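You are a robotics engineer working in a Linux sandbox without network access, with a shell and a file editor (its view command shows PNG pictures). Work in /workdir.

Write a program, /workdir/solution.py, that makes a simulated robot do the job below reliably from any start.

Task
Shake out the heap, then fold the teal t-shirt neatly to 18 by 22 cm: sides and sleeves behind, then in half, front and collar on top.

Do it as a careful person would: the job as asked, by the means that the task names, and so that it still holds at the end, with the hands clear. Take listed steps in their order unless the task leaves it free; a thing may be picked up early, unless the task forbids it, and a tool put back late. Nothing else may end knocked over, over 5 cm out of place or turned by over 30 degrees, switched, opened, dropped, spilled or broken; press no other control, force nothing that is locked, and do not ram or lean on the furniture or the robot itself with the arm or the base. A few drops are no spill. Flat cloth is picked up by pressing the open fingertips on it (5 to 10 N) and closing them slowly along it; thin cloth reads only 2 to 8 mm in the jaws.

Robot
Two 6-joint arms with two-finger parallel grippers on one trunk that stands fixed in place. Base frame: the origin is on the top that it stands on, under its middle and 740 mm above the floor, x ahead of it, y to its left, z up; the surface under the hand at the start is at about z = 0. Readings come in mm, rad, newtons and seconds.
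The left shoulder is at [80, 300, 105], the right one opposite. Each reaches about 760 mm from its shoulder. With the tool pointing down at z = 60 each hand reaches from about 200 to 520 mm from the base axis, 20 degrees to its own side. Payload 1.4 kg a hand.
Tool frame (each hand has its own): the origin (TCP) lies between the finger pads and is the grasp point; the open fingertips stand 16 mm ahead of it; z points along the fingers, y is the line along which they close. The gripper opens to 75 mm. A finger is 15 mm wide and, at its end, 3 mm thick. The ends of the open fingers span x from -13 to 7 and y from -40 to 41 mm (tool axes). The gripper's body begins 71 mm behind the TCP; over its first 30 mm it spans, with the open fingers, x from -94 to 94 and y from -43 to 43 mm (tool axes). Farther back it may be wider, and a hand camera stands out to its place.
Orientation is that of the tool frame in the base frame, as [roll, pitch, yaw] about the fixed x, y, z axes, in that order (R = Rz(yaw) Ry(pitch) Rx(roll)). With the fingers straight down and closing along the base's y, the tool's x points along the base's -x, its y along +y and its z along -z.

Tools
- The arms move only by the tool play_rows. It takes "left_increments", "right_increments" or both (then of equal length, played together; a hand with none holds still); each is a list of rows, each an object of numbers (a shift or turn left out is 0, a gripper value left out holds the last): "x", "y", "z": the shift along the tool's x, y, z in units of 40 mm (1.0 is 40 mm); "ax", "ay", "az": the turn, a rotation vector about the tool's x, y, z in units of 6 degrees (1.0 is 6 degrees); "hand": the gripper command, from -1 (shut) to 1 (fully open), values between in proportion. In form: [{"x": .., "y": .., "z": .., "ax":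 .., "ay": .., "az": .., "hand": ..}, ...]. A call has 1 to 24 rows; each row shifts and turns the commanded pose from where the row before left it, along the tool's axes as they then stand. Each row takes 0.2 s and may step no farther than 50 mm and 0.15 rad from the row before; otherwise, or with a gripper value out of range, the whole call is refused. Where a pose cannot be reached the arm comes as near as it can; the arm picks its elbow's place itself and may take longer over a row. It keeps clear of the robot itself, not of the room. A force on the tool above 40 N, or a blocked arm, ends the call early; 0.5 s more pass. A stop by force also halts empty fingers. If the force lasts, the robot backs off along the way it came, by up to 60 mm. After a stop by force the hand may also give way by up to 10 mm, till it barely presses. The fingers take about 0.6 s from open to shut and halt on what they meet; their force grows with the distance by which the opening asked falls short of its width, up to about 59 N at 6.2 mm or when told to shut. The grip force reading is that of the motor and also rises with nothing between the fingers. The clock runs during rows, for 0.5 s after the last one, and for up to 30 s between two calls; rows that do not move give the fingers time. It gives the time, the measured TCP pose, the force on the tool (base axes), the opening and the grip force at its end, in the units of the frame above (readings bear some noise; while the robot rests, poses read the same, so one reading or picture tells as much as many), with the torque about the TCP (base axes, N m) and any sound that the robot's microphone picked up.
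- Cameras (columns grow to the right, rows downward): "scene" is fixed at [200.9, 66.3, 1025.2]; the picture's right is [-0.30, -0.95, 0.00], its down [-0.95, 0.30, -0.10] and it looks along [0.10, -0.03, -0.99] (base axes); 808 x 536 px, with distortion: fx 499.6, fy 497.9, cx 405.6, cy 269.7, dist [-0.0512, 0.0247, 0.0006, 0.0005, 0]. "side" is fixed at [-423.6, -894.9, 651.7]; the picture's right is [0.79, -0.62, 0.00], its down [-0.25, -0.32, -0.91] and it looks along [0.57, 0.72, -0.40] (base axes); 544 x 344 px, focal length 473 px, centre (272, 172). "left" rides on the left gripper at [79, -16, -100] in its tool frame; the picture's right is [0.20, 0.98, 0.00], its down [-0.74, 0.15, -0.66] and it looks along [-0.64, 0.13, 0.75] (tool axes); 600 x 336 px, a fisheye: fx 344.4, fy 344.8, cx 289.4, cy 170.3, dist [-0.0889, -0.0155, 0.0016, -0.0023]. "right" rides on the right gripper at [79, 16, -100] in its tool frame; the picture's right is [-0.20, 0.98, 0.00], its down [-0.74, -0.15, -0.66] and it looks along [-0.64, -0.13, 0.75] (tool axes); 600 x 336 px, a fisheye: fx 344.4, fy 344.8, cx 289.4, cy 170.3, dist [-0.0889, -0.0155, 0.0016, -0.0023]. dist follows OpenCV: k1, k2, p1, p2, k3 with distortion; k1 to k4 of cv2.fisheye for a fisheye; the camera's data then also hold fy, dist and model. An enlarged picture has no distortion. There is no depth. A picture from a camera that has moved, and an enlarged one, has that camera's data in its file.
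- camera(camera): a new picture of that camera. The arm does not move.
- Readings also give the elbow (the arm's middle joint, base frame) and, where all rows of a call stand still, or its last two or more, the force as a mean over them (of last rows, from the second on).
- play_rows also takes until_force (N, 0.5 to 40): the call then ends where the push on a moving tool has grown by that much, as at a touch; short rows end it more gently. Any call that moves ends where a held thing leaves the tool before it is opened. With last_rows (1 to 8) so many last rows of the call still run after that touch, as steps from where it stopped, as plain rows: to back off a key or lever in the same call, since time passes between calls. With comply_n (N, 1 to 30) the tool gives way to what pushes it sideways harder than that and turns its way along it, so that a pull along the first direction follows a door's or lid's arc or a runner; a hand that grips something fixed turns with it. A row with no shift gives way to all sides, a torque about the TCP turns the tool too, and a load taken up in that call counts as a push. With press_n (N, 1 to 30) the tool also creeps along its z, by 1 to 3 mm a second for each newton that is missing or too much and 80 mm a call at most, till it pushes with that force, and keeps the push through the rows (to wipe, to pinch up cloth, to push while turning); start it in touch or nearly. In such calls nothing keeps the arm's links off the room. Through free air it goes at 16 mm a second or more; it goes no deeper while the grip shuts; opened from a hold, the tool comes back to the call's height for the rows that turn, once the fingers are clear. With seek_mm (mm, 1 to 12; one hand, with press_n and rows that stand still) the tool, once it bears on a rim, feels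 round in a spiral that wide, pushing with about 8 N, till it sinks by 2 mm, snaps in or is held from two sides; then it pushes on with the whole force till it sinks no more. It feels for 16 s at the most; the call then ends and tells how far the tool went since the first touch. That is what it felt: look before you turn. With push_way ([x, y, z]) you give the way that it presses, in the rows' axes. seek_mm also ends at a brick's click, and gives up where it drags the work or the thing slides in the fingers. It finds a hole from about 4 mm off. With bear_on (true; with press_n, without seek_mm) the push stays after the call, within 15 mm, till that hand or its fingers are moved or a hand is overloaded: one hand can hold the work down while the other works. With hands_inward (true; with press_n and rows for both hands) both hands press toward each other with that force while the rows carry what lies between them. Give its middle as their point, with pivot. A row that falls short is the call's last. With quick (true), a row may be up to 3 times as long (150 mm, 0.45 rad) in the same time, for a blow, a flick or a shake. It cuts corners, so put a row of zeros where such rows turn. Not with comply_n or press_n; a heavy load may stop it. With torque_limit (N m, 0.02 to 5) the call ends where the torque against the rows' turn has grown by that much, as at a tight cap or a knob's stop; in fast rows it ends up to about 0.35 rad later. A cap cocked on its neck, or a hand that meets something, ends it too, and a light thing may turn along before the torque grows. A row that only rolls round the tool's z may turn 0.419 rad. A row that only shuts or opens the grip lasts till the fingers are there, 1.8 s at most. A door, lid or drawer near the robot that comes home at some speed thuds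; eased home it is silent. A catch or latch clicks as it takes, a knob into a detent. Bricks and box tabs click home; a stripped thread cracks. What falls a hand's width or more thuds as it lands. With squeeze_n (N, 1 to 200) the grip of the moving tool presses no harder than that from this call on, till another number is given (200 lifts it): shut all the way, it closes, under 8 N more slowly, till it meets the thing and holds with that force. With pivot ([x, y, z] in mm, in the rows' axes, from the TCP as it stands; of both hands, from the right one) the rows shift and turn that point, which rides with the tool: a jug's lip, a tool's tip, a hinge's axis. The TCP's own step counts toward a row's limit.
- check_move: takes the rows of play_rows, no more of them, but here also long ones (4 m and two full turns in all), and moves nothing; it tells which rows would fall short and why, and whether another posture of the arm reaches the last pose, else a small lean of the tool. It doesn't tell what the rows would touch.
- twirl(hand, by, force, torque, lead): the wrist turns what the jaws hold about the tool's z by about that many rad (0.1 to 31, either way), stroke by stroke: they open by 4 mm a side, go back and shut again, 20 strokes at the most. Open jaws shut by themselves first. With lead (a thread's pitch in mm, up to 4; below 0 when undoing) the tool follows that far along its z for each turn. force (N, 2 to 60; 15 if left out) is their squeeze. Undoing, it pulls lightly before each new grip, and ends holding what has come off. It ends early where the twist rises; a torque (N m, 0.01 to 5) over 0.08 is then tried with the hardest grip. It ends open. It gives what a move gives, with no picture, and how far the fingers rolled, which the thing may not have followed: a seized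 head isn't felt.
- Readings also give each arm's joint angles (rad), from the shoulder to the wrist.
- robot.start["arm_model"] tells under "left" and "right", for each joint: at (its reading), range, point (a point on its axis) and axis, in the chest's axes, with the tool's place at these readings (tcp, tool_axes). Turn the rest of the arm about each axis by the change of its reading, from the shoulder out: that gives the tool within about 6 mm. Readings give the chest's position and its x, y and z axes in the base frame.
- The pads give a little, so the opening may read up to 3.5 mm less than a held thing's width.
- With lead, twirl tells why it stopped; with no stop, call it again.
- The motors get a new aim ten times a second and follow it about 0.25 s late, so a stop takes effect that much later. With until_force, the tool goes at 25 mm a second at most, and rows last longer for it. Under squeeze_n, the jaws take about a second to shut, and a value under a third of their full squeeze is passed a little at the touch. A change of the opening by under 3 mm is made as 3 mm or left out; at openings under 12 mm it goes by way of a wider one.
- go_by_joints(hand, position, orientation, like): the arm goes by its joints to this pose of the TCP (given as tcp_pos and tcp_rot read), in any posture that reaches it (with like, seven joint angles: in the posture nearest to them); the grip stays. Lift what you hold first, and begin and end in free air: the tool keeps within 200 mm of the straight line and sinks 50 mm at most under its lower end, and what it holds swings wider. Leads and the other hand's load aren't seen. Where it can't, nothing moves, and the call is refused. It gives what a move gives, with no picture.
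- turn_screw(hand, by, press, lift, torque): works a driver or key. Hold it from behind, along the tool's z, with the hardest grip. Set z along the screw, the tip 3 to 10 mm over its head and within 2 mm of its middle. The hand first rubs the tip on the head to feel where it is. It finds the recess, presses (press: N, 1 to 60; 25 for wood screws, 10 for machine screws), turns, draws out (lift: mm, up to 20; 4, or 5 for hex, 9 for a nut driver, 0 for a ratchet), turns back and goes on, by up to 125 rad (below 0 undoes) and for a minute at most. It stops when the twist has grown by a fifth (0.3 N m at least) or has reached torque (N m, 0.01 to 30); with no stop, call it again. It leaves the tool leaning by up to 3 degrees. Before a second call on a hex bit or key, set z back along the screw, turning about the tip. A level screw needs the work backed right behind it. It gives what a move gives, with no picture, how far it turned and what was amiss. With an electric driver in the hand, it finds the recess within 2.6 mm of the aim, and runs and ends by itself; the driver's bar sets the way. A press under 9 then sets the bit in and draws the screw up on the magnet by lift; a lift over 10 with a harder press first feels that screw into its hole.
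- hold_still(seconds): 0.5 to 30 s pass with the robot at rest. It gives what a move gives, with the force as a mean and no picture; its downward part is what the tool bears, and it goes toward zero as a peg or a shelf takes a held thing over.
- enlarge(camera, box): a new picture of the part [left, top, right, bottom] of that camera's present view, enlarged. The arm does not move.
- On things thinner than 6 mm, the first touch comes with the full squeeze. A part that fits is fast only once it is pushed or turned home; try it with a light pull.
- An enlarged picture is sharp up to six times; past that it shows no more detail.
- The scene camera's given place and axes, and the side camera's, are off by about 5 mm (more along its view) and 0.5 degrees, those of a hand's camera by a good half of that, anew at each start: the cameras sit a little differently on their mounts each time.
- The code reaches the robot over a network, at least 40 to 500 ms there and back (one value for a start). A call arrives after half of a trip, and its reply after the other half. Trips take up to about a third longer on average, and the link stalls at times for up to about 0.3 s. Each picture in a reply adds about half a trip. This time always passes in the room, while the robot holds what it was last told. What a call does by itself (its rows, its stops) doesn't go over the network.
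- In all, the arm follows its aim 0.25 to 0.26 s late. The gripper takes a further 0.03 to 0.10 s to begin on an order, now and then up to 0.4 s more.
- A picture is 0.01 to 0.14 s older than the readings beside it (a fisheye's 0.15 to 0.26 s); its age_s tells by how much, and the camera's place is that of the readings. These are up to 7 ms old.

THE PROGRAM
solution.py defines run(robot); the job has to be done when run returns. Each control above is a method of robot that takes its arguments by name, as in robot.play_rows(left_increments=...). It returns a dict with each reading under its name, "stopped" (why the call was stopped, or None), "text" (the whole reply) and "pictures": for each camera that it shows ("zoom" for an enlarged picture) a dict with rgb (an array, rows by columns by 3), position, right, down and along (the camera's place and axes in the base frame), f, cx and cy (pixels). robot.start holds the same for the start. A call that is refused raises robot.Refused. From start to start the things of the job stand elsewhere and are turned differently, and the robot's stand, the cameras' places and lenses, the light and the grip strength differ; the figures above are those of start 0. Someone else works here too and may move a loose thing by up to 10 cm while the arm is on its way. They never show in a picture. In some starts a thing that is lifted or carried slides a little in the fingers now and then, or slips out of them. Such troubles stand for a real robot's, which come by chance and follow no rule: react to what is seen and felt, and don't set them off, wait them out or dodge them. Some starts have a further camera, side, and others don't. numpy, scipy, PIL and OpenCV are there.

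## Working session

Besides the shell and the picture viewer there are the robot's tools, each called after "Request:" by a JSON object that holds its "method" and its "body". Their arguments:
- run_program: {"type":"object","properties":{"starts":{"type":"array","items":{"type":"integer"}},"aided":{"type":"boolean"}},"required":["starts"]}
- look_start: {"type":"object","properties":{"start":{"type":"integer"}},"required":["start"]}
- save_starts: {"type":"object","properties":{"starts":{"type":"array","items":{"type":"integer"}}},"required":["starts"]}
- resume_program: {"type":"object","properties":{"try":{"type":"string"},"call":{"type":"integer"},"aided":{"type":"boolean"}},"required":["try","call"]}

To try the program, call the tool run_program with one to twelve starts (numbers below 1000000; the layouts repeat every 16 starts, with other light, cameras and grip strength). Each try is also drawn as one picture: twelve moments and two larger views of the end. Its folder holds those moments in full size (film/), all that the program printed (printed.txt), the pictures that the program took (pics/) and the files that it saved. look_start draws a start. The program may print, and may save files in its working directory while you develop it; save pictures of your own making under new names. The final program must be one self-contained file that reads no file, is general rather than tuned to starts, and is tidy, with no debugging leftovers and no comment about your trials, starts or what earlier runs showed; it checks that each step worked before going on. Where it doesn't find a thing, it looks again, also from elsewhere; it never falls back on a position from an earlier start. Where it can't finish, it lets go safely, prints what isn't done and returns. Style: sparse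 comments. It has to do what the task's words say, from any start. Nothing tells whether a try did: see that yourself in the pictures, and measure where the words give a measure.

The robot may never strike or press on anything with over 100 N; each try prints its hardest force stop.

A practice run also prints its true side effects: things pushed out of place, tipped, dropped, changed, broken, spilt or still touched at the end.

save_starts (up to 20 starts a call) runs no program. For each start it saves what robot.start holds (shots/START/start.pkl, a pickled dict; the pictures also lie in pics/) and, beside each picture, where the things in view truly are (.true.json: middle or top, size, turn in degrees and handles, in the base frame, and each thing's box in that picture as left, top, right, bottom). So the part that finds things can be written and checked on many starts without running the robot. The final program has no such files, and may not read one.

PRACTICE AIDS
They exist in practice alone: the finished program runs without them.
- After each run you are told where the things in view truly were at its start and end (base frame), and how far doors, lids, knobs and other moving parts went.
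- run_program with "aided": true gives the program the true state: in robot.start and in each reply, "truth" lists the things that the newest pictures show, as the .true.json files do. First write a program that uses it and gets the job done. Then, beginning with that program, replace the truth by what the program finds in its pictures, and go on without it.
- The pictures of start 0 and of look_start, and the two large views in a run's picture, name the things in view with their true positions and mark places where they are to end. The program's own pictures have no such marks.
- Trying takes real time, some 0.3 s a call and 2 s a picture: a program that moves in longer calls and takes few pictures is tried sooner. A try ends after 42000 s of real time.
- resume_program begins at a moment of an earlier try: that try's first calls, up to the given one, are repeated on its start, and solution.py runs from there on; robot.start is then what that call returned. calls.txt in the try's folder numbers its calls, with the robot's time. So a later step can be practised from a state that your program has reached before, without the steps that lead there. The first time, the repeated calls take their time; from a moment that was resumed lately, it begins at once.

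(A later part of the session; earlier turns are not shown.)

```bash
cd /workdir; ls; ls runs; wc -l dev/*.py; cat dev/part1.py
```

```text
dev
pics
runs
shots
solution.py
start0
002_start1
003_start0
004_start0
004_start14
004_start2
004_start6
005_start0
005_start10
005_start11
005_start14
005_start15
005_start2
005_start3
005_start4
005_start5
005_start6
005_start7
005_start8
006_start0
007_start0
007_start14
007_start2
007_start4
007_start6
007_start9
008_start0
008_start3
008_start4
008_start5
009_start0
009_start1
009_start14
009_start2
009_start4
009_start5
009_start6
009_start9
   15 dev/exp.py
   63 dev/exp2.py
   36 dev/fake.py
   23 dev/fake2.py
   32 dev/geo.py
   66 dev/hook.py
   98 dev/lib0.py
   81 dev/lib1.py
  147 dev/lib2.py
   14 dev/mont.py
  446 dev/part1.py
  349 dev/part2.py
 1370 total
"""Shake out a heaped t-shirt and fold it to 18 by 22 cm, front and collar on top.

Lengths are in mm in the base frame. Poses are those of the fingertips.
"""
from collections import namedtuple

import cv2
import numpy as np
from scipy.spatial.transform import Rotation

FOLDED_WIDTH, FOLDED_LENGTH = 180.0, 220.0

SIDES = ("left", "right")
SIGN = {"left": 1.0, "right": -1.0}
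OTHER = {"left": "right", "right": "left"}
UP = np.array([0.0, 0.0, 1.0])

Pose = namedtuple("Pose", "tip axes gap", defaults=[None])


class Setback(Exception):
    """A step did not work out; the job goes on from what is then seen and felt."""


def unit(vector):
    return np.asarray(vector, float) / max(np.linalg.norm(vector), 1e-9)


def angle(vector):
    return np.arctan2(vector[1], vector[0])


def heading(turn):
    return np.array([np.cos(turn), np.sin(turn)])


def spin(vector):
    return cv2.Rodrigues(np.asarray(vector, float))[0]


def turn_between(axes, other):
    return Rotation.from_matrix(axes.T @ other).as_rotvec()


def at(xy, z):
    return np.array([xy[0], xy[1], z], float)


# ---------------------------------------------------------------- arm geometry

UPPER_ARM, FOREARM, WRIST, ELBOW_BEND = 264.0, 252.3, 74.0, 0.2403
TCP_TO_TIP = np.array([-3.0, 0.0, 16.0])
TIP_TO_WRIST = np.array([-41.0, 0.0, -182.3])
# Balls round fingertips, fingers, rail, motor and camera, then wrist motor, wrist and elbow.
HAND_BALLS = np.array([[0, 0, -12], [-27, 0, -51], [-59, 0, -100], [-41, 0, -156], [82, 0, -116]], float)
RADII = np.array([25, 34, 42, 33, 26, 36, 38, 48], float)


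def shoulder(side):
    return np.array([60.0, 300.0 * SIGN[side], 105.0])


def azimuth(side, point):
    return angle(np.asarray(point)[:2] - shoulder(side)[:2])


def tool_axes(toward, tilt):
    """Fingers tilted from straight down toward a heading; they close level, across it."""
    return spin(UP * toward) @ spin([0.0, np.pi - tilt, 0.0])


def posture(side, tip, axes):
    """How far the joints are from their ends, and the centres of the arm's balls."""
    wrist, root, fingers = tip + axes @ TIP_TO_WRIST, shoulder(side), axes[:, 2]
    q1 = azimuth(side, wrist)
    out, across = at(heading(q1), 0), at(heading(q1 + np.pi / 2), 0)
    pitch = (np.arctan2(fingers @ out, fingers[2]) + 0.4 * np.pi) % (2 * np.pi) - 0.4 * np.pi
    link = out * np.sin(pitch) + UP * np.cos(pitch)
    inner = out * np.cos(pitch) - UP * np.sin(pitch)
    joint = wrist - WRIST * link
    ahead, above = (joint - root) @ out - 20, joint[2] - root[2]
    reach = np.hypot(ahead, above)
    bend = np.arccos(np.clip((reach**2 - UPPER_ARM**2 - FOREARM**2) / (2 * UPPER_ARM * FOREARM), -1, 1))
    q2 = np.arctan2(ahead, above) - np.arctan2(FOREARM * np.sin(bend), UPPER_ARM + FOREARM * np.cos(bend))
    q3 = bend + ELBOW_BEND
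    q5 = np.arcsin(np.clip(fingers @ across, -1, 1))
    q6 = np.arctan2(axes[:, 0] @ np.cross(fingers, inner), axes[:, 0] @ inner)
    slack = min((UPPER_ARM + FOREARM - reach) / 150, q2 + 1.536, 2.059 - q2, 3.054 - q3,
                1.536 - abs(pitch - q2 - q3), 1.536 - abs(q5), 2.059 - abs(q6), 2.0 - abs(q1))
    elbow = root + 20 * out + UPPER_ARM * (out * np.sin(q2) + UP * np.cos(q2))
    return slack, np.vstack([HAND_BALLS @ axes.T + tip, wrist - 72 * inner, joint, elbow]), q6


def room(side, tip, axes, wall):
    """Least leeway to joint ends, wall, table, camera post and arm base (rad, or 100 mm)."""
    slack, balls, _ = posture(side, tip, axes)
    low = balls[:, 2] < 170
    gaps = [wall - (balls[1:, 0] + RADII[1:]).max(), wall - tip[0] - 8,
            (balls[2:, 2] - RADII[2:]).min() + 8,
            (np.hypot(*balls[:, :2].T) - RADII)[low].min(initial=999) - 50,
            (np.hypot(*(balls - shoulder(side))[:, :2].T) - RADII)[low].min(initial=999) - 65,
            np.hypot(*(tip - shoulder(side))[:2]) - 125]
    return min(slack, min(gaps) / 100)


def between(balls, others):
    return (np.linalg.norm(balls[:, None] - others, axis=2) - RADII[:, None] - RADII).min()


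def leant(side, tip, axes, wall, need):
    """The axes, leant in the arm's plane as little as gives the leeway needed."""
    hinge = at(heading(azimuth(side, tip) - np.pi / 2), 0)
    best, most = axes, -np.inf
    for lean in sorted(np.arange(-0.8, 2.2, 0.04), key=abs):
        tried = spin(hinge * lean) @ axes
        leeway = room(side, tip, tried, wall)
        if leeway >= need:
            return tried
        if leeway > most + 0.004:
            best, most = tried, leeway
    return best


def pinch_axes(side, xy, closing, wall, neighbour=None, play=0.5):
    """Best axes for a pinch that closes along about this heading, or None if out of reach.

    neighbour maps this arm's balls to those of the other arm.
    """
    tip, best, least = at(xy, 0), None, np.inf
    for off in np.linspace(-play, play, 5):
        for toward in (closing + off - np.pi / 2, closing + off + np.pi / 2):
            for tilt in np.radians([0, 7, 14, 21, 28, 34, -7, -14, -21, -28]):
                axes = tool_axes(toward, tilt)
                _, balls, roll = posture(side, tip, axes)
                cost = abs(tilt) + 0.15 * abs(roll) + 1.5 * abs(off)
                if cost > least:
                    continue
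                leeway = min(room(side, tip, axes, wall), posture(side, tip + 40 * UP, axes)[0])
                if neighbour:
                    leeway = min(leeway, between(balls, neighbour(balls)) / 200)
                cost += 20 * max(0.0, 0.12 - leeway)
                if leeway > 0.02 and cost < least:
                    best, least = axes, cost
    return best


# ---------------------------------------------------------------- moving

class Arms:
    """Plays way points as rows and keeps track of the commanded poses."""

    def __init__(self, robot, wall):
        self.robot, self.state, self.wall = robot, robot.start, wall
        self.aim = {side: self.pose(side) for side in SIDES}

    def pose(self, side):
        axes = Rotation.from_euler("xyz", self.state[side + "_tcp_rot"]).as_matrix()
        return Pose(np.array(self.state[side + "_tcp_pos"]) + axes @ TCP_TO_TIP, axes)

    def tip(self, side):
        return self.pose(side).tip

    def lag(self, side):
        return self.aim[side].tip - self.tip(side)

    def balls(self, side):
        return posture(side, *self.pose(side)[:2])[1]

    def holds(self, side):
        return 0.8 < self.state[side + "_opening"] < 20

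    def free(self, side, tip, gap=None, roll=0.0):
        """A pose with the fingers in the arm's plane, as steep as it can hold them there."""
        tip = np.array(tip, float)
        return Pose(tip, leant(side, tip, tool_axes(azimuth(side, tip) - roll * SIGN[side], 0), self.wall, 0.1), gap)

    def like(self, side, tip, axes=None, gap=None):
        """A pose with the given or present axes, leant only if the place calls for it."""
        tip = np.array(tip, float)
        return Pose(tip, leant(side, tip, self.aim[side].axes if axes is None else axes, self.wall, 0.02), gap)

    def parked(self, side, gap=None):
        return self.free(side, [290, 410 * SIGN[side], 165], gap)

    def pair(self, x, half_span, z, roll=0.0, **pace):
        return {**{side: self.free(side, [x, half_span * SIGN[side], z], roll=roll) for side in SIDES}, **pace}

    def path(self, steps):
        """Poses row by row. A step holds a pose per side, and "rows" or "pace" in mm a row."""
        sides = [side for side in SIDES if any(side in step for step in steps)]
        poses = {side: [self.aim[side]] for side in sides}
        for step in steps:
            legs, rows = {}, 1
            for side in sides:
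                start = poses[side][-1]._replace(gap=None)
                end = step.get(side, start)
                # Turns are taken relative to the arm's plane, so the wrist never goes the long way round.
                first, last = (spin(-UP * azimuth(side, pose.tip)) @ pose.axes for pose in (start, end))
                legs[side] = start, end, first, turn_between(first, last)
                turn = max(np.linalg.norm(legs[side][3]), np.linalg.norm(turn_between(start.axes, end.axes)))
                rows = max(rows, np.linalg.norm(end.tip - start.tip) / step.get("pace", 70), turn / 0.24)
            rows = step.get("rows") or int(np.ceil(rows))
            for side, (start, end, first, turn) in legs.items():
                for share in np.arange(1, rows) / rows:
                    tip = start.tip + (end.tip - start.tip) * share
                    axes = spin(UP * azimuth(side, tip)) @ first @ spin(turn * share)
                    poses[side].append(self.like(side, tip, axes, end.gap) if side in step else start)
                poses[side].append(end)
        return {side: row_poses[1:] for side, row_poses in poses.items()}

    def row(self, side, pose):
        tip, axes, _ = self.aim[side]
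        turn = turn_between(axes, pose.axes)
        turn *= min(1, 0.44 / (np.linalg.norm(turn) + 1e-9))
        turned = axes @ spin(turn)
        tcp = tip - axes @ TCP_TO_TIP
        shift = axes.T @ (pose.tip - turned @ TCP_TO_TIP - tcp)
        shift *= min(1, 148 / (np.linalg.norm(shift) + 1e-9))
        self.aim[side] = Pose(tcp + axes @ shift + turned @ TCP_TO_TIP, turned)
        row = dict(zip(("x", "y", "z", "ax", "ay", "az"), np.r_[shift / 40, np.degrees(turn) / 6].tolist()))
        if pose.gap is not None:
            row["hand"] = pose.gap / 37.5 - 1
        return row, np.linalg.norm(shift) > 49.5 or np.linalg.norm(turn) > 0.148

    def move(self, *steps, holding=()):
        """Go through the steps; raises Setback if stopped, short of the end, or empty-handed."""
        path = self.path(steps)
        for first in range(0, len(next(iter(path.values()))), 24):
            rows = {side: [self.row(side, pose) for pose in poses[first:first + 24]] for side, poses in path.items()}
            self.state = self.robot.play_rows(
                quick=any(long for part in rows.values() for _, long in part),
                **{side + "_increments": [row for row, _ in part] for side, part in rows.items()})
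            for side in SIDES:
                if self.state["stopped"] or side + " hand out of reach" in self.state["text"]:
                    self.aim[side] = self.pose(side)
            if self.state["stopped"]:
                raise Setback(f"a move was stopped: {self.state['stopped']}")
        for side, poses in path.items():
            if np.linalg.norm(self.aim[side].tip - poses[-1].tip) > 30:
                raise Setback(f"the {side} hand fell short")
        for side in holding:
            if not self.holds(side):
                raise Setback(f"the {side} hand holds no cloth")


# ---------------------------------------------------------------- seeing

CORNER = np.array([-40.0, -520.0])  # place of the top view's first pixel; a pixel is 1 mm
VIEW_SHAPE = (700, 1040)
CLOTH_HEIGHT = 5.0


def disc(radius):
    return cv2.getStructuringElement(cv2.MORPH_ELLIPSE, (2 * radius + 1, 2 * radius + 1))


def project(picture, points):
    rays = (points - picture["position"]) @ np.array([picture["right"], picture["down"], picture["along"]]).T
    x, y = rays[..., 0] / rays[..., 2], rays[..., 1] / rays[..., 2]
    k1, k2, p1, p2, k3 = picture.get("dist", np.zeros(5))
    r2 = x * x + y * y
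    gain = 1 + r2 * (k1 + r2 * (k2 + r2 * k3))
    x, y = x * gain + 2 * p1 * x * y + p2 * (r2 + 2 * x * x), y * gain + p1 * (r2 + 2 * y * y) + 2 * p2 * x * y
    return np.dstack([picture["cx"] + picture["f"] * x,
                      picture["cy"] + picture.get("fy", picture["f"]) * y]).astype(np.float32)


class Overhead:
    """Turns the scene camera's pictures into top views, set right by the arms' base plates."""

    def __init__(self, picture):
        self.eye = np.array(picture["position"])
        self.set_up(picture, 0, 1)
        grey = self.top_view(picture).mean(axis=2, dtype=np.float32)
        plates = [found for found in (self.find_plate(grey, SIGN[side]) for side in SIDES) if found]
        if plates:
            (true, seen), (true_2, seen_2) = plates[0], plates[-1]
            scale = (seen - seen_2) / (true - true_2) if len(plates) == 2 else 1
            self.set_up(picture, seen - true * scale, scale)
        self.table_edge = self.find_edge(self.top_view(picture))

    def set_up(self, picture, shift, scale):
        x, y = np.indices(VIEW_SHAPE) + CORNER[:, None, None]
        seen = (x + 1j * y) * scale + shift
        self.lookup = project(picture, np.dstack([seen.real, seen.imag, np.full(VIEW_SHAPE, CLOTH_HEIGHT)]))
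        self.covered = ((self.lookup > 1) & (self.lookup < np.array(picture["rgb"].shape[1::-1]) - 2)).all(axis=2)

    def top_view(self, picture):
        return cv2.remap(picture["rgb"], self.lookup, None, cv2.INTER_CUBIC, borderMode=cv2.BORDER_REPLICATE)

    def find_plate(self, grey, sign, reach=28):
        """True and seen place of a base plate's inner end, as complex numbers."""
        x, y = np.mgrid[15:106, 188:237]
        plate = (abs(x - 60) <= 34) & (y >= 200) & (np.hypot(abs(x - 60) - 20, y - 210) > 3)
        pattern = cv2.GaussianBlur(np.float32(~plate), (0, 0), 1.2)[:, ::int(sign)]
        row, column = int(15 - CORNER[0]) - reach, int(min(188 * sign, 236 * sign) - CORNER[1]) - reach
        window = np.s_[row:row + 91 + 2 * reach, column:column + 49 + 2 * reach]
        match = cv2.matchTemplate(grey[window], np.ascontiguousarray(pattern), cv2.TM_CCOEFF_NORMED)
        down, across = np.unravel_index(match.argmax(), match.shape)
        if match.max() < 0.8 or self.covered[window][down:down + 91, across:across + 49].mean() < 0.85:
            return None
        true = complex(60, 205 * sign)
        return true, true + complex(down - reach, across - reach)

    def find_edge(self, top):
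        """The table's far edge: the nearest sharp line of change that runs right across."""
        strip = np.s_[:, int(-170 - CORNER[1]):int(170 - CORNER[1])]
        shade = np.log(cv2.GaussianBlur(top, (0, 0), 1.0)[strip] + 20.0)
        change = np.linalg.norm(np.median(shade[6:] - shade[:-6], axis=1), axis=1)
        x = np.arange(len(change)) + 3 + CORNER[0]
        ends = (x > 330) & ((change > 0.2) | (self.covered[strip][3:-3].mean(axis=1) < 0.6))
        return x[ends].min(initial=620) + 3


class View:
    """The shirt's silhouette in a top view, and what the arms hide."""

    def __init__(self, overhead, picture, arms):
        self.top = overhead.top_view(picture)
        red, green, _ = cv2.split(cv2.GaussianBlur(np.float32(self.top), (0, 0), 1.0))
        teal = np.uint8(((green - red) / (green + red + 20) > 0.13) & overhead.covered)
        outlines = cv2.findContours(cv2.morphologyEx(teal, cv2.MORPH_OPEN, disc(2)),
                                    cv2.RETR_EXTERNAL, cv2.CHAIN_APPROX_NONE)[0]
        outlines = sorted((line for line in outlines if cv2.contourArea(line) > 1500), key=cv2.contourArea)
        self.cloth = cv2.drawContours(np.zeros_like(teal), outlines, -1, 1, cv2.FILLED)
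        self.points = np.argwhere(self.cloth) + CORNER
        self.outline = np.vstack([np.zeros((0, 2))] + [line[:, 0, ::-1] for line in outlines]) + CORNER
        self.print_area = int((cv2.erode(self.cloth, disc(6)) > teal).sum())

        hidden = np.uint8(~overhead.covered)
        for side in SIDES:
            balls = np.vstack([arms.balls(side), shoulder(side)])
            gain = (overhead.eye[2] - CLOTH_HEIGHT) / (overhead.eye[2] - balls[:, 2])
            pixels = (overhead.eye[:2] + (balls - overhead.eye)[:, :2] * gain[:, None] - CORNER)[:, ::-1]
            for a, b, radius in ((0, 1, 22), (1, 2, 45), (2, 3, 40), (4, 4, 28), (3, 5, 38), (3, 6, 38),
                                 (6, 7, 40), (7, 7, 55), (7, 8, 42)):
                cv2.line(hidden, *(tuple(map(int, pixels[end])) for end in (a, b)), 1, int(2 * radius * gain[b]))
        self.hidden = hidden > self.cloth

    @staticmethod
    def sample(image, points):
        index = np.clip(np.round(points - CORNER).astype(int), 0, np.array(VIEW_SHAPE) - 1)
        return image[index[..., 0], index[..., 1]]

    def inward(self, place):
        return unit(self.points[np.hypot(*(self.points - place).T) < 45].mean(axis=0) - place)

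    def corners(self, merit, depth):
        """Pinch places and closing headings at the outline's points of most merit, best first."""
        merit = merit - 1000 * self.sample(cv2.dilate(np.uint8(self.hidden), disc(4)), self.outline).astype(float)
        for _ in range(6):
            place = self.outline[merit.argmax()]
            inward = self.inward(place)
            yield place + depth * inward, angle(inward) + np.pi / 2
            merit = np.where(np.hypot(*(self.outline - place).T) < 70, -np.inf, merit)

    def sharpness(self, scale=15):
        return 0.5 - self.sample(cv2.GaussianBlur(np.float32(self.cloth), (0, 0), scale), self.outline)

    def lobes(self, shun=None):
        """Parts that stick out of the heap and are wide enough to pinch by themselves."""
        bulk = cv2.morphologyEx(self.cloth, cv2.MORPH_OPEN, disc(48))
        wide = cv2.dilate(cv2.morphologyEx(self.cloth, cv2.MORPH_OPEN, disc(14)), disc(2))
        if bulk.any():
            merit = self.sample(cv2.distanceTransform(1 - bulk, cv2.DIST_L2, 5), self.outline)
        else:
            merit = np.hypot(*(self.outline - self.points.mean(axis=0)).T)
        merit = (merit + 150 * self.sharpness()) * self.sample(wide, self.outline)
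        if shun is not None:
            merit = merit - 500 * (np.hypot(*(self.outline - shun[:2]).T) < 100)
        return self.corners(merit, 15)

    def tail(self, hand):
        merit = np.hypot(*(self.outline - hand[:2]).T) + 150 * self.sharpness()
        return next(self.corners(merit, 18))

    def hanging_corners(self, hand, other):
        """Corners of the cloth that trails from two hands, those on the first hand's side favoured."""
        along = unit(hand[:2] - other[:2])
        offset = self.outline - (hand[:2] + other[:2]) / 2
        depth = abs(offset @ [along[1], -along[0]])
        merit = depth + 0.35 * offset @ along + 600 * self.sharpness(18)
        return self.corners(merit - 300 * (depth < 0.55 * depth.max()), 23)

    def square_end(self):
        """Left and right corner of a hem-like square end that faces the robot, and how well it fits."""
        signs = np.where(self.cloth, 1.0, -1.0) * ~self.hidden
        signs = np.pad(np.float32(signs[::4, ::4]), 50)
        x, y = 4.0 * np.mgrid[-50:51, -50:51]
        best = (-1.0, None)
        for turn in np.radians(np.arange(-40, 41, 2.5)):
            ahead, across = heading(turn), heading(turn + np.pi / 2)
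            deep, wide = x * ahead[0] + y * ahead[1], abs(x * across[0] + y * across[1])
            for half in (135, 143, 151, 159):
                inside = np.minimum(deep, half - wide)
                pattern = np.float32(np.sign(inside) * (abs(abs(inside) - 12) < 8) * (deep < 110))
                match = cv2.matchTemplate(signs, pattern / abs(pattern).sum(), cv2.TM_CCORR)
                if match.max() > best[0]:
                    middle = 4 * np.array(np.unravel_index(match.argmax(), match.shape)) + CORNER
                    best = match.max(), {side: middle + SIGN[side] * half * across for side in SIDES}
        return best[1], best[0]

    def extreme(self, near, radius, way):
        """The outline's point farthest along a way within a circle, or the circle's centre."""
        points = self.outline[np.hypot(*(self.outline - near).T) < radius]
        if not len(points):
            return near
        return points[points @ way > (points @ way).max() - 1.5].mean(axis=0)

    def differs(self, earlier):
        return cv2.erode(np.uint8((self.cloth > earlier.cloth) & ~earlier.hidden), disc(5)).sum() > 400


class Frame:
    """Axes of the shirt lying lengthwise: u from the collar toward the hem, v to the left."""

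    def __init__(self, view, table_edge, skip):
        """Fits the two sides, leaving out the first skip mm at the collar's end."""
        near, far = view.points[:, 0].min(), min(view.points[:, 0].max(), table_edge)
        x = np.arange(near + skip, far - 25)
        if len(x) < 50:
            raise Setback("the shirt does not lie lengthwise")
        rows = view.cloth[(x - CORNER[0]).astype(int)]
        left, right = VIEW_SHAPE[1] - rows[:, ::-1].argmax(axis=1) + CORNER[1], rows.argmax(axis=1) + CORNER[1]
        slope, offset = np.polyfit(x, (left + right - 1) / 2, 1)
        self.along, self.across = unit([1, slope]), unit([-slope, 1])
        self.origin = np.array([0.0, offset])
        self.origin = self.world(np.percentile(self.local(view.points)[:, 0], 0.05), 0)
        self.width = np.median(left - right) * self.along[0]
        self.uneven = np.percentile(abs(left - right - self.width), 85)
        u, v = self.local(view.points).T
        self.length = np.percentile(u[abs(v) < 60], 99.7)

    def local(self, points):
        return (points - self.origin) @ np.array([self.along, self.across]).T

    def world(self, u, v):
        return self.origin + u * self.along + v * self.across

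    def reach(self, view, side, first, last):
        """The outline's point farthest to one side between two stations, as (u, distance)."""
        u, v = self.local(view.outline).T
        out = np.where((u >= first) & (u <= last), v * SIGN[side], -np.inf)
        if not np.isfinite(out.max()):
            raise Setback("the shirt is not where it lay")
        return u[out > out.max() - 3].mean(), out.max()
```

```bash
cd /workdir; cat dev/part2.py; cat dev/hook.py; cat dev/exp.py
```

```text
# ---------------------------------------------------------------- the job

class Job:
    def __init__(self, robot):
        self.robot = robot
        self.overhead = Overhead(robot.start["pictures"]["scene"])
        self.edge = self.overhead.table_edge
        # An edge that the hands overhang at rest has no wall behind it.
        self.arms = Arms(robot, self.edge if self.edge > 480 else 620)
        self.shunned, self.wrong_side_up, self.by_hem = None, False, False
        self.latest, self.regrips = "left", 0

    def look(self):
        return View(self.overhead, self.robot.camera(camera="scene")["pictures"]["scene"], self.arms)

    def survey(self):
        """A view with the hands out of the way, and elsewhere if the shirt is not seen then."""
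        arms = self.arms
        if any(np.linalg.norm(arms.aim[side].tip - arms.parked(side).tip) > 20 for side in SIDES):
            arms.move(*self.retreat(SIDES))
        view = self.look()
        if len(view.points) < 12000:
            arms.move(arms.pair(380, 200, 300))
            view = max(view, self.look(), key=lambda seen: len(seen.points))
        if len(view.points) < 4000:
            raise Setback("the shirt is not to be seen")
        return view

    def opening(self, sides, gap=60):
        return {side: self.arms.aim[side]._replace(gap=gap) for side in sides}

    def retreat(self, sides):
        """Steps that take open hands up from the cloth and park them."""
        arms = self.arms
        rise = {side: arms.like(side, at(arms.aim[side].tip, max(arms.aim[side].tip[2], 110))) for side in sides}
        return dict(rise, pace=50), {side: arms.parked(side, 75) for side in sides}

    def let_go(self, *sides):
        self.arms.move(self.opening(sides), *self.retreat(sides))

    def axes_for(self, targets, play=0.5):
        """Pinch axes per hand for targets of place and closing heading; None where out of reach."""
        found = {}
        for side, (place, closing) in targets.items():
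            def neighbour(balls):
                if len(targets) == 1:
                    return self.arms.balls(OTHER[side])
                apart = at(targets[OTHER[side]][0] - place, 0)
                return balls + np.outer(1 - 2 * (balls - at(place, 0)) @ apart / (apart @ apart), apart)
            found[side] = pinch_axes(side, place, closing, self.arms.wall, neighbour, play)
            if found[side] is None or place[0] > self.edge - 12:
                return None
        return found

    def pinch(self, targets, gap=40, seen=None, play=0.5):
        """Presses open fingertips on the cloth and shuts them; seen is checked again on arrival."""
        arms, axes = self.arms, self.axes_for(targets, play)
        if axes is None:
            raise Setback("the place to pinch is out of reach")

        def down_to(z, **pace):
            return dict({side: arms.like(side, at(targets[side][0], z), axes[side]) for side in targets}, **pace)

        steps = [{side: arms.like(side, at(targets[side][0], 100), axes[side], gap) for side in targets}]
        if seen is not None:
            arms.move(steps.pop())
            if self.look().differs(seen):
                raise Setback("the shirt has been moved")
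        arms.move(*steps, down_to(22, pace=50), down_to(-7, rows=2))
        short = {side: 8 + arms.lag(side)[2] for side in targets if arms.lag(side)[2] > -6}
        if short:
            arms.move({side: arms.aim[side]._replace(tip=arms.aim[side].tip - UP * short[side]) for side in short})
        arms.move(self.opening(targets, V["shut"]), holding=targets)

    def shake(self, top):
        low = {side: pose._replace(tip=pose.tip - 110 * UP) for side, pose in top.items()}
        return [dict(low, rows=1), dict(top, rows=1)] * 2 + [{"rows": 1}]

    # ---- shaking out

    def shake_out(self):
        """Goes from hold to hold until the shirt lies flat, face down, its collar toward the robot."""
        for _ in range(24):
            holding = [side for side in SIDES if self.arms.holds(side)]
            try:
                if not holding:
                    self.take_hold()
                elif len(holding) == 1:
                    self.take_tail(holding[0])
                elif not self.by_hem:
                    self.spread()
                elif self.lay_by_hem():
                    return
            except Setback as trouble:
                print("setback:", trouble)
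                self.by_hem = False
                self.free_empty_hands()
        raise Setback("the shirt could not be spread out")

    def free_empty_hands(self):
        empty = [side for side in SIDES if not self.arms.holds(side)]
        if empty:
            self.let_go(*empty)

    def take_hold(self):
        view = self.survey()
        corners, fit = view.square_end()
        if fit > 0.87 and not self.wrong_side_up:
            across = unit(corners["left"] - corners["right"])
            outward = {side: unit([-across[1], across[0]] + SIGN[side] * across) for side in SIDES}
            targets = {side: (view.extreme(corners[side], 45, way) - 22 * way, angle(way) + np.pi / 2)
                       for side, way in outward.items()}
            if self.axes_for(targets):
                self.pinch(targets, seen=view)
                self.by_hem = True
                return
        for lobe in view.lobes(self.shunned):
            sides = ("right", "left")
            if self.wrong_side_up:
                # A corner taken by the opposite hand turns the shirt about.
                sides = ["right" if lobe[0][1] > view.points[:, 1].mean() else "left"]
            for side in sides:
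                if self.axes_for({side: lobe}):
                    self.pinch({side: lobe}, 50, view)
                    self.wrong_side_up = False
                    return
        self.wrong_side_up = False
        raise Setback("no corner of the shirt is within reach")

    def take_tail(self, side):
        """Hangs the shirt from one hand, draws it out on the table and pinches its far end."""
        arms, other, sign = self.arms, OTHER[side], SIGN[side]
        x, y, z = arms.aim[side].tip

        def to(*tip, **pace):
            return {side: arms.free(side, tip), **pace}

        top = to(260, -200 * sign, 540)
        arms.move(to(max(x, 200), 0.8 * y, max(z, 170)), to(260, -40 * sign, 380), top, *self.shake(top),
                  {"rows": 1}, holding=[side])
        arms.move(to(260, -200 * sign, 480, pace=60), to(270, 60 * sign, 270, pace=60),
                  to(280, 310 * sign, 95, pace=60), holding=[side])
        self.regrips, self.shunned = 0, None
        view = self.look()
        tail = view.tail(arms.tip(side)) if len(view.points) else None
        if tail is None or not self.axes_for({other: tail}):
            arms.move(to(280, 100 * sign, 50))
            self.shunned = arms.tip(side)
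            return self.let_go(side)
        self.pinch({other: tail}, 45)
        self.latest = other
        if np.linalg.norm(arms.tip(side) - arms.tip(other)) < 350:
            self.let_go(side)

    def lift(self, x, half, z):
        arms = self.arms
        rise = {side: arms.free(side, [max(tip[0], 230), tip[1], max(tip[2], 130)])
                for side, (tip, _, _) in arms.aim.items()}
        return rise, arms.pair(max(x, 300), half - 15, 280), arms.pair(x, half, z)

    def half_span(self):
        return np.linalg.norm(self.arms.tip("left") - self.arms.tip("right")) / 2

    def spread(self):
        """Shakes the shirt between both hands, lays it down and takes a better hold."""
        arms = self.arms
        half = min(self.half_span() + 8, 215)
        arms.move(*self.lift(245, half, 470), holding=SIDES)
        while arms.lag("left")[1] - arms.lag("right")[1] < 15 and half < 245:
            half += 16
            arms.move(arms.pair(245, half, 470), holding=SIDES)
        half = self.half_span() - V["relax"]
        end = min(arms.wall - 65, self.edge + 40, 470)
        top = arms.pair(245, half, 470)
        arms.move(top, *self.shake(top), arms.pair(245, half, 400, rows=2), arms.pair(285, half, 320, rows=2),
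                  arms.pair(end, half, 60, pace=50), holding=SIDES)
        view = self.look()
        self.regrips += 1
        if view.square_end()[1] > 0.87:
            self.set_down(SIDES)
        elif self.regrips < 3 and len(view.points) > 45000:
            self.regrip(view)
        else:
            self.set_down([OTHER[self.latest]])

    def regrip(self, view):
        """The hand nearer to the corner that hangs between the hands takes that corner instead."""
        arms = self.arms
        hands = arms.tip(self.latest), arms.tip(OTHER[self.latest])
        place, _ = next(view.hanging_corners(*hands))
        side = "left" if place[1] > 0 else "right"
        for last in (False, True):
            arms.move(self.opening([side]), {side: arms.free(side, [400, 300 * SIGN[side], 170])})
            corners = self.look().hanging_corners(*hands)
            try:
                self.pinch({side: min(corners, key=lambda corner: np.linalg.norm(corner[0] - place))}, 42)
                self.latest = side
                return
            except Setback:
                if last:
                    raise

    def set_down(self, sides):
        """Lets go where the cloth cannot slide off the table."""
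        arms = self.arms
        if max(arms.aim[side].tip[0] for side in SIDES) > self.edge - 45:
            arms.move({side: arms.free(side, [self.edge - 50, arms.aim[side].tip[1], 60]) for side in SIDES})
        self.let_go(*sides)

    def lay_by_hem(self):
        arms = self.arms
        half = self.half_span() + V["hem_taut"]
        end = min(arms.wall - 36, 520)
        x_shake, x_back, rows = V["lay"]
        roll = np.radians(V["roll"])
        top = arms.pair(x_shake, half, 490)
        arms.move(*self.lift(x_shake, half, 490), *self.shake(top), holding=SIDES)
        arms.move(arms.pair(x_back, half, 470, rows=rows), arms.pair(x_back + 20, half, 410, rows=1),
                  arms.pair(x_back + 70, half, 345, pace=50), arms.pair(300, half, 240, roll * 0.4, pace=50), holding=SIDES)
        view = self.look()
        print("touched", view.points[:, 0].min())
        arms.move(arms.pair(end - 50, half, 75, roll, pace=50), arms.pair(end, half, 20, roll, pace=35), holding=SIDES)
        view = self.look()
        print("laid", view.points[:, 0].min(), arms.tip("left"), view.print_area)
        arms.move(self.opening(SIDES, 32), *self.retreat(SIDES))
        return True

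    # ---- folding

    def arc(self, side, frame, u, start, end, height, rest, axes=None):
        """Steps that carry a held edge over, from one distance beside the middle line to another."""
        arms, first = self.arms, self.arms.aim[side].axes
        turn = turn_between(first, first if axes is None else axes)
        count = max(5, int(abs(start - end) / 28))
        steps = []
        for share in np.arange(1, count + 1) / count:
            v = start + (end - start) * (1 - np.cos(np.pi * share)) / 2
            z = rest * share + height * np.sin(np.pi * share)
            steps.append({side: arms.like(side, at(frame.world(u, v * SIGN[side]), z), first @ spin(turn * share))})
        return steps

    def sleeve_corner(self, view, frame, side):
        way = unit(SIGN[side] * frame.across - 0.35 * frame.along)
        tip = view.extreme(frame.world(125, 200 * SIGN[side]), 90, way)
        inward = view.inward(tip)
        return tip + 22 * inward, angle(inward) + np.pi / 2

    def turn_sleeve(self, side, frame):
        u, v = frame.local(self.arms.tip(side)[:2]) * [1, SIGN[side]]
        height = V["arc"] * (v - FOLDED_WIDTH / 2)
        self.arms.move(*self.arc(side, frame, u, v, FOLDED_WIDTH - v + V["roll_up"], height, 20), holding=[side])
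        self.let_go(side)

    def fold_sleeves(self):
        arms, view = self.arms, self.survey()
        frame = Frame(view, self.edge, 230)
        print("frame", frame.origin, frame.along, frame.width, frame.uneven, frame.length)
        self.pinch({side: self.sleeve_corner(view, frame, side) for side in SIDES}, seen=view)
        u, v = V["sleeve"]
        arms.move({side: arms.like(side, at(arms.aim[side].tip, 30)) for side in SIDES},
                  dict({side: arms.like(side, at(frame.world(u, v * SIGN[side]), 25)) for side in SIDES}, pace=20),
                  {side: arms.like(side, at(frame.world(u, v * SIGN[side]), 10)) for side in SIDES}, holding=SIDES)
        self.let_go("right")
        self.look()
        self.turn_sleeve("left", frame)
        view = self.look()
        self.pinch({"right": self.sleeve_corner(view, frame, "right")})
        self.turn_sleeve("right", frame)
        return frame

    def fold_flap(self, side, frame):
        arms, view, sign = self.arms, self.survey(), SIGN[side]
        u = min(frame.length - V["from_hem"], frame.local(np.array([min(arms.wall - 75, self.edge - 25), 0]))[0])
        _, edge = frame.reach(view, side, u - 5, u + 5)
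        print("flap", side, u, edge)
        if edge < FOLDED_WIDTH / 2 + 12:
            return

        def to(v, z, gap=None, **pace):
            return {side: arms.like(side, at(frame.world(u, v * sign), z), gap=gap), **pace}

        if V["flap"] == "across":
            gap = V["gap"]
            v = edge - gap / 2 - V['inset']
            self.pinch({side: (frame.world(u, v * sign), angle(frame.across))}, gap, view, 0.3)
            held = v - gap / 2
            end = FOLDED_WIDTH - held + 2
            arms.move(*self.arc(side, frame, u, v, end, 22, 16), holding=[side])
            self.look()
            arms.move(self.opening([side], 24), to(end - 55, 12, pace=15))
        else:
            v = edge - 13
            self.pinch({side: (frame.world(u, v * sign), angle(frame.along))}, V["gap"], view)
            end = FOLDED_WIDTH - v + V["over"]
            arms.move(*self.arc(side, frame, u, v, end, 35, 18), holding=[side])
            self.look()
            arms.move(self.opening([side], 30))
        arms.move(*self.retreat([side]))

    def fold_hem_corners(self):
        arms = self.arms
        view = self.look()
        tips = {side: arms.tip(side) for side in SIDES}
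        x = arms.aim["left"].tip[0] - 5
        end = V["w_end"]

        def to(side, v, z, gap=None):
            return arms.free(side, [x, v * SIGN[side], z], gap)

        if V["w"] == "both":
            way = [(125, 50), (95, 70), (65, 65), (end, 40), (end, 18)]
            arms.move(*[{side: to(side, v, z) for side in SIDES} for v, z in way])
            self.look()
            arms.move(self.opening(SIDES, 30))
        else:
            for side in SIDES:
                way = [(122, 42), (100, 55), (70, 52), (end + 8, 35), (end, 18)]
                arms.move(*[{side: to(side, v, z)} for v, z in way])
                self.look()
                arms.move(self.opening([side], 24), {side: to(side, end - 35, 13), "pace": 15})
                arms.move(*self.retreat([side]))

    def fold_in_half(self):
        arms, view = self.arms, self.survey()
        frame = Frame(view, self.edge, 50)
        print("strip", frame.origin, frame.along, frame.width, frame.uneven, frame.length)
        u, v, gap = V["half_u"], 66, 36
        closing = angle(frame.along) if V["half"] == "along" else angle(frame.across)
        self.pinch({side: (frame.world(u, v * SIGN[side]), closing) for side in SIDES}, gap, view, 0.7)
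        view = self.look()
        along, across = frame.local(view.points).T
        hem = np.percentile(along[abs(across) < 60], 99.7)
        end = hem - u - (gap / 2 if V["half"] == "along" else 0)
        print("half", hem, end)

        def to(u, z, gap=None, **pace):
            return dict({side: arms.like(side, at(frame.world(u, v * SIGN[side]), z), gap=gap) for side in SIDES}, **pace)

        steps = [to(u + (end - u) * (1 - np.cos(turn)) / 2, 28 * turn / np.pi + V["half_z"] * np.sin(turn))
                 for turn in np.linspace(0, np.pi, 14)[1:]]
        arms.move(*steps, holding=SIDES)
        self.look()
        arms.move(self.opening(SIDES, 30))
        if V["half"] == "along":
            arms.move(to(end + 35, 26, pace=15))
        view = self.survey()
        print("folded", cv2.minAreaRect(np.float32(view.points)), len(view.points), view.print_area)


# ================================================================ development only
import os, pickle, time, sys, traceback, builtins
START = int(os.getcwd().split('_start')[-1].split('_')[0]); RUN = os.path.basename(os.getcwd()).split('_')[0]
LOG = open('log.txt', 'w'); T0 = time.time(); COUNT = [0, 0]; LIMIT = [200]
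np.set_printoptions(precision=2, suppress=True, linewidth=200)
def print(*a): builtins.print(*a, file=LOG, flush=True)
class Timeout(Exception): pass
class Spy:
    def __init__(s, robot): s.r = robot; s.start = robot.start; s.Refused = robot.Refused; s.last = robot.start
    def __getattr__(s, name):
        def call(**kw):
            s.last = getattr(s.r, name)(**kw); COUNT[1] += 1; return s.last
        return call
_move = Arms.move
def move(self, *steps, **kw):
    if self.state['clock'] > LIMIT[0]: raise Timeout()
    try: _move(self, *steps, **kw)
    finally:
        r = self.state
        odd = [l for l in r['text'].split('\n') if not l.startswith(('left_', 'right_', 'chest', 'clock', 'stops so')) and 'joints allow' not in l]
        if odd: print('   !', odd)
        print(f"#{COUNT[1]} [{r['clock']:.1f}|{time.time()-T0:.0f}] {sys._getframe(1).f_code.co_name}", ' | '.join(
            f"{k[0]} {np.round(self.tip(k)).astype(int)} e{np.round(-self.lag(k)).astype(int)} F{np.round(r[k+'_force']).astype(int)} o{r[k+'_opening']} f{r[k+'_finger_force']:.0f}" for k in SIDES if any(k in s for s in steps)))
Arms.move = move
_look = Job.look
def px(p): return tuple(int(v) for v in (np.asarray(p)[:2] - CORNER)[::-1])
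def save(view): cv2.imwrite(view.name + '.jpg', view.im[::-1, ::-1, ::-1][60:, 160:880])
def look(self):
    view = _look(self); r = self.robot.last; p = r['pictures']['scene']; call = COUNT[1]
    f = sys._getframe(1); tag = f.f_code.co_name
    if tag == 'pinch': return view
    if tag == 'survey': tag = f.f_back.f_code.co_name
    truth = ([t for t in r.get('truth') or [] if 'shirt' in t['name']] or [None])[0]
    rec = {'scene': p, 'truth': truth, 'read': {k: v for k, v in self.arms.state.items() if k != 'pictures'}}
    view.im = view.top.copy()
    if len(view.points) and ZOOM:
        uv = View.sample(self.overhead.lookup.transpose(2, 0, 1)[0], view.outline), View.sample(self.overhead.lookup.transpose(2, 0, 1)[1], view.outline)
        box = [max(uv[0].min() - 8, 0), max(uv[1].min() - 8, 0), min(uv[0].max() + 8, 807), min(uv[1].max() + 8, 535)]
        if tag.startswith(('fold', 'lay')):
            rec['zoom'] = self.robot.enlarge(camera='scene', box=[int(v) for v in box])['pictures']['zoom']
    COUNT[0] += 1; view.name = f'v{COUNT[0]:02d}_{tag}'
    pickle.dump(rec, open(view.name + '.pkl', 'wb'))
    if 'zoom' in rec: cv2.imwrite('z' + view.name[1:] + '.jpg', rec['zoom']['rgb'][..., ::-1])
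    print(f'#{call}   ', view.name, 'area', len(view.points), 'print', view.print_area, *(('open', truth['lies_open'], 'top', truth['top_z'], np.array(truth['own_corners'] + [truth['neck']]).astype(int).tolist()) if truth else ()))
    if truth:
        for q in truth['own_corners'] + [truth['neck']]: cv2.circle(view.im, px(q), 4, (255, 0, 0), 1)
    self.shown = view; save(view)
    return view
Job.look = look
_pinch = Job.pinch
def pinch(self, targets, gap=40, seen=None, play=0.5):
    axes = self.axes_for(targets, play)
    for k, (xy, c) in targets.items():
        d = axes[k][:2, 1] if axes else heading(c)
        cv2.line(self.shown.im, px(xy + gap / 2 * d), px(xy - gap / 2 * d), (255, 255, 0), 2)
        if axes: print('    pinch', k, xy, 'closing %.0f (asked %.0f)' % (np.degrees(angle(d)), np.degrees(c)), 'fingers', axes[k][:, 2])
    save(self.shown)
    return _pinch(self, targets, gap, seen, play)
Job.pinch = pinch
ZOOM = True
def run(robot):
    print('began', time.strftime('%H:%M:%S'), os.getcwd(), V)
    try: experiment(Job(Spy(robot)))
    except Exception: print(traceback.format_exc())
A, B = (200, 110, 5), (330, 150, 4)
V = dict(lay=A, flap='across', gap=30, inset=4, from_hem=55, over=5, half='along', half_u=26, half_z=110,
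         shut=0.2, relax=10, hem_taut=3, roll=90, sleeve=(115, 216), arc=0.72, roll_up=10)
V.update({
    1: dict(),
    4: dict(lay=B, roll=108, flap='along', gap=36, half='across', half_u=22, shut=0),
}.get(START, {}))
def experiment(job):
    LIMIT[0] = job.arms.state['clock'] + 130
    job.shake_out()
    frame = job.fold_sleeves()
    for side in SIDES:
        try: job.fold_flap(side, frame)
        except Setback as e: print('setback', e); job.let_go(side)
    job.fold_in_half()
```

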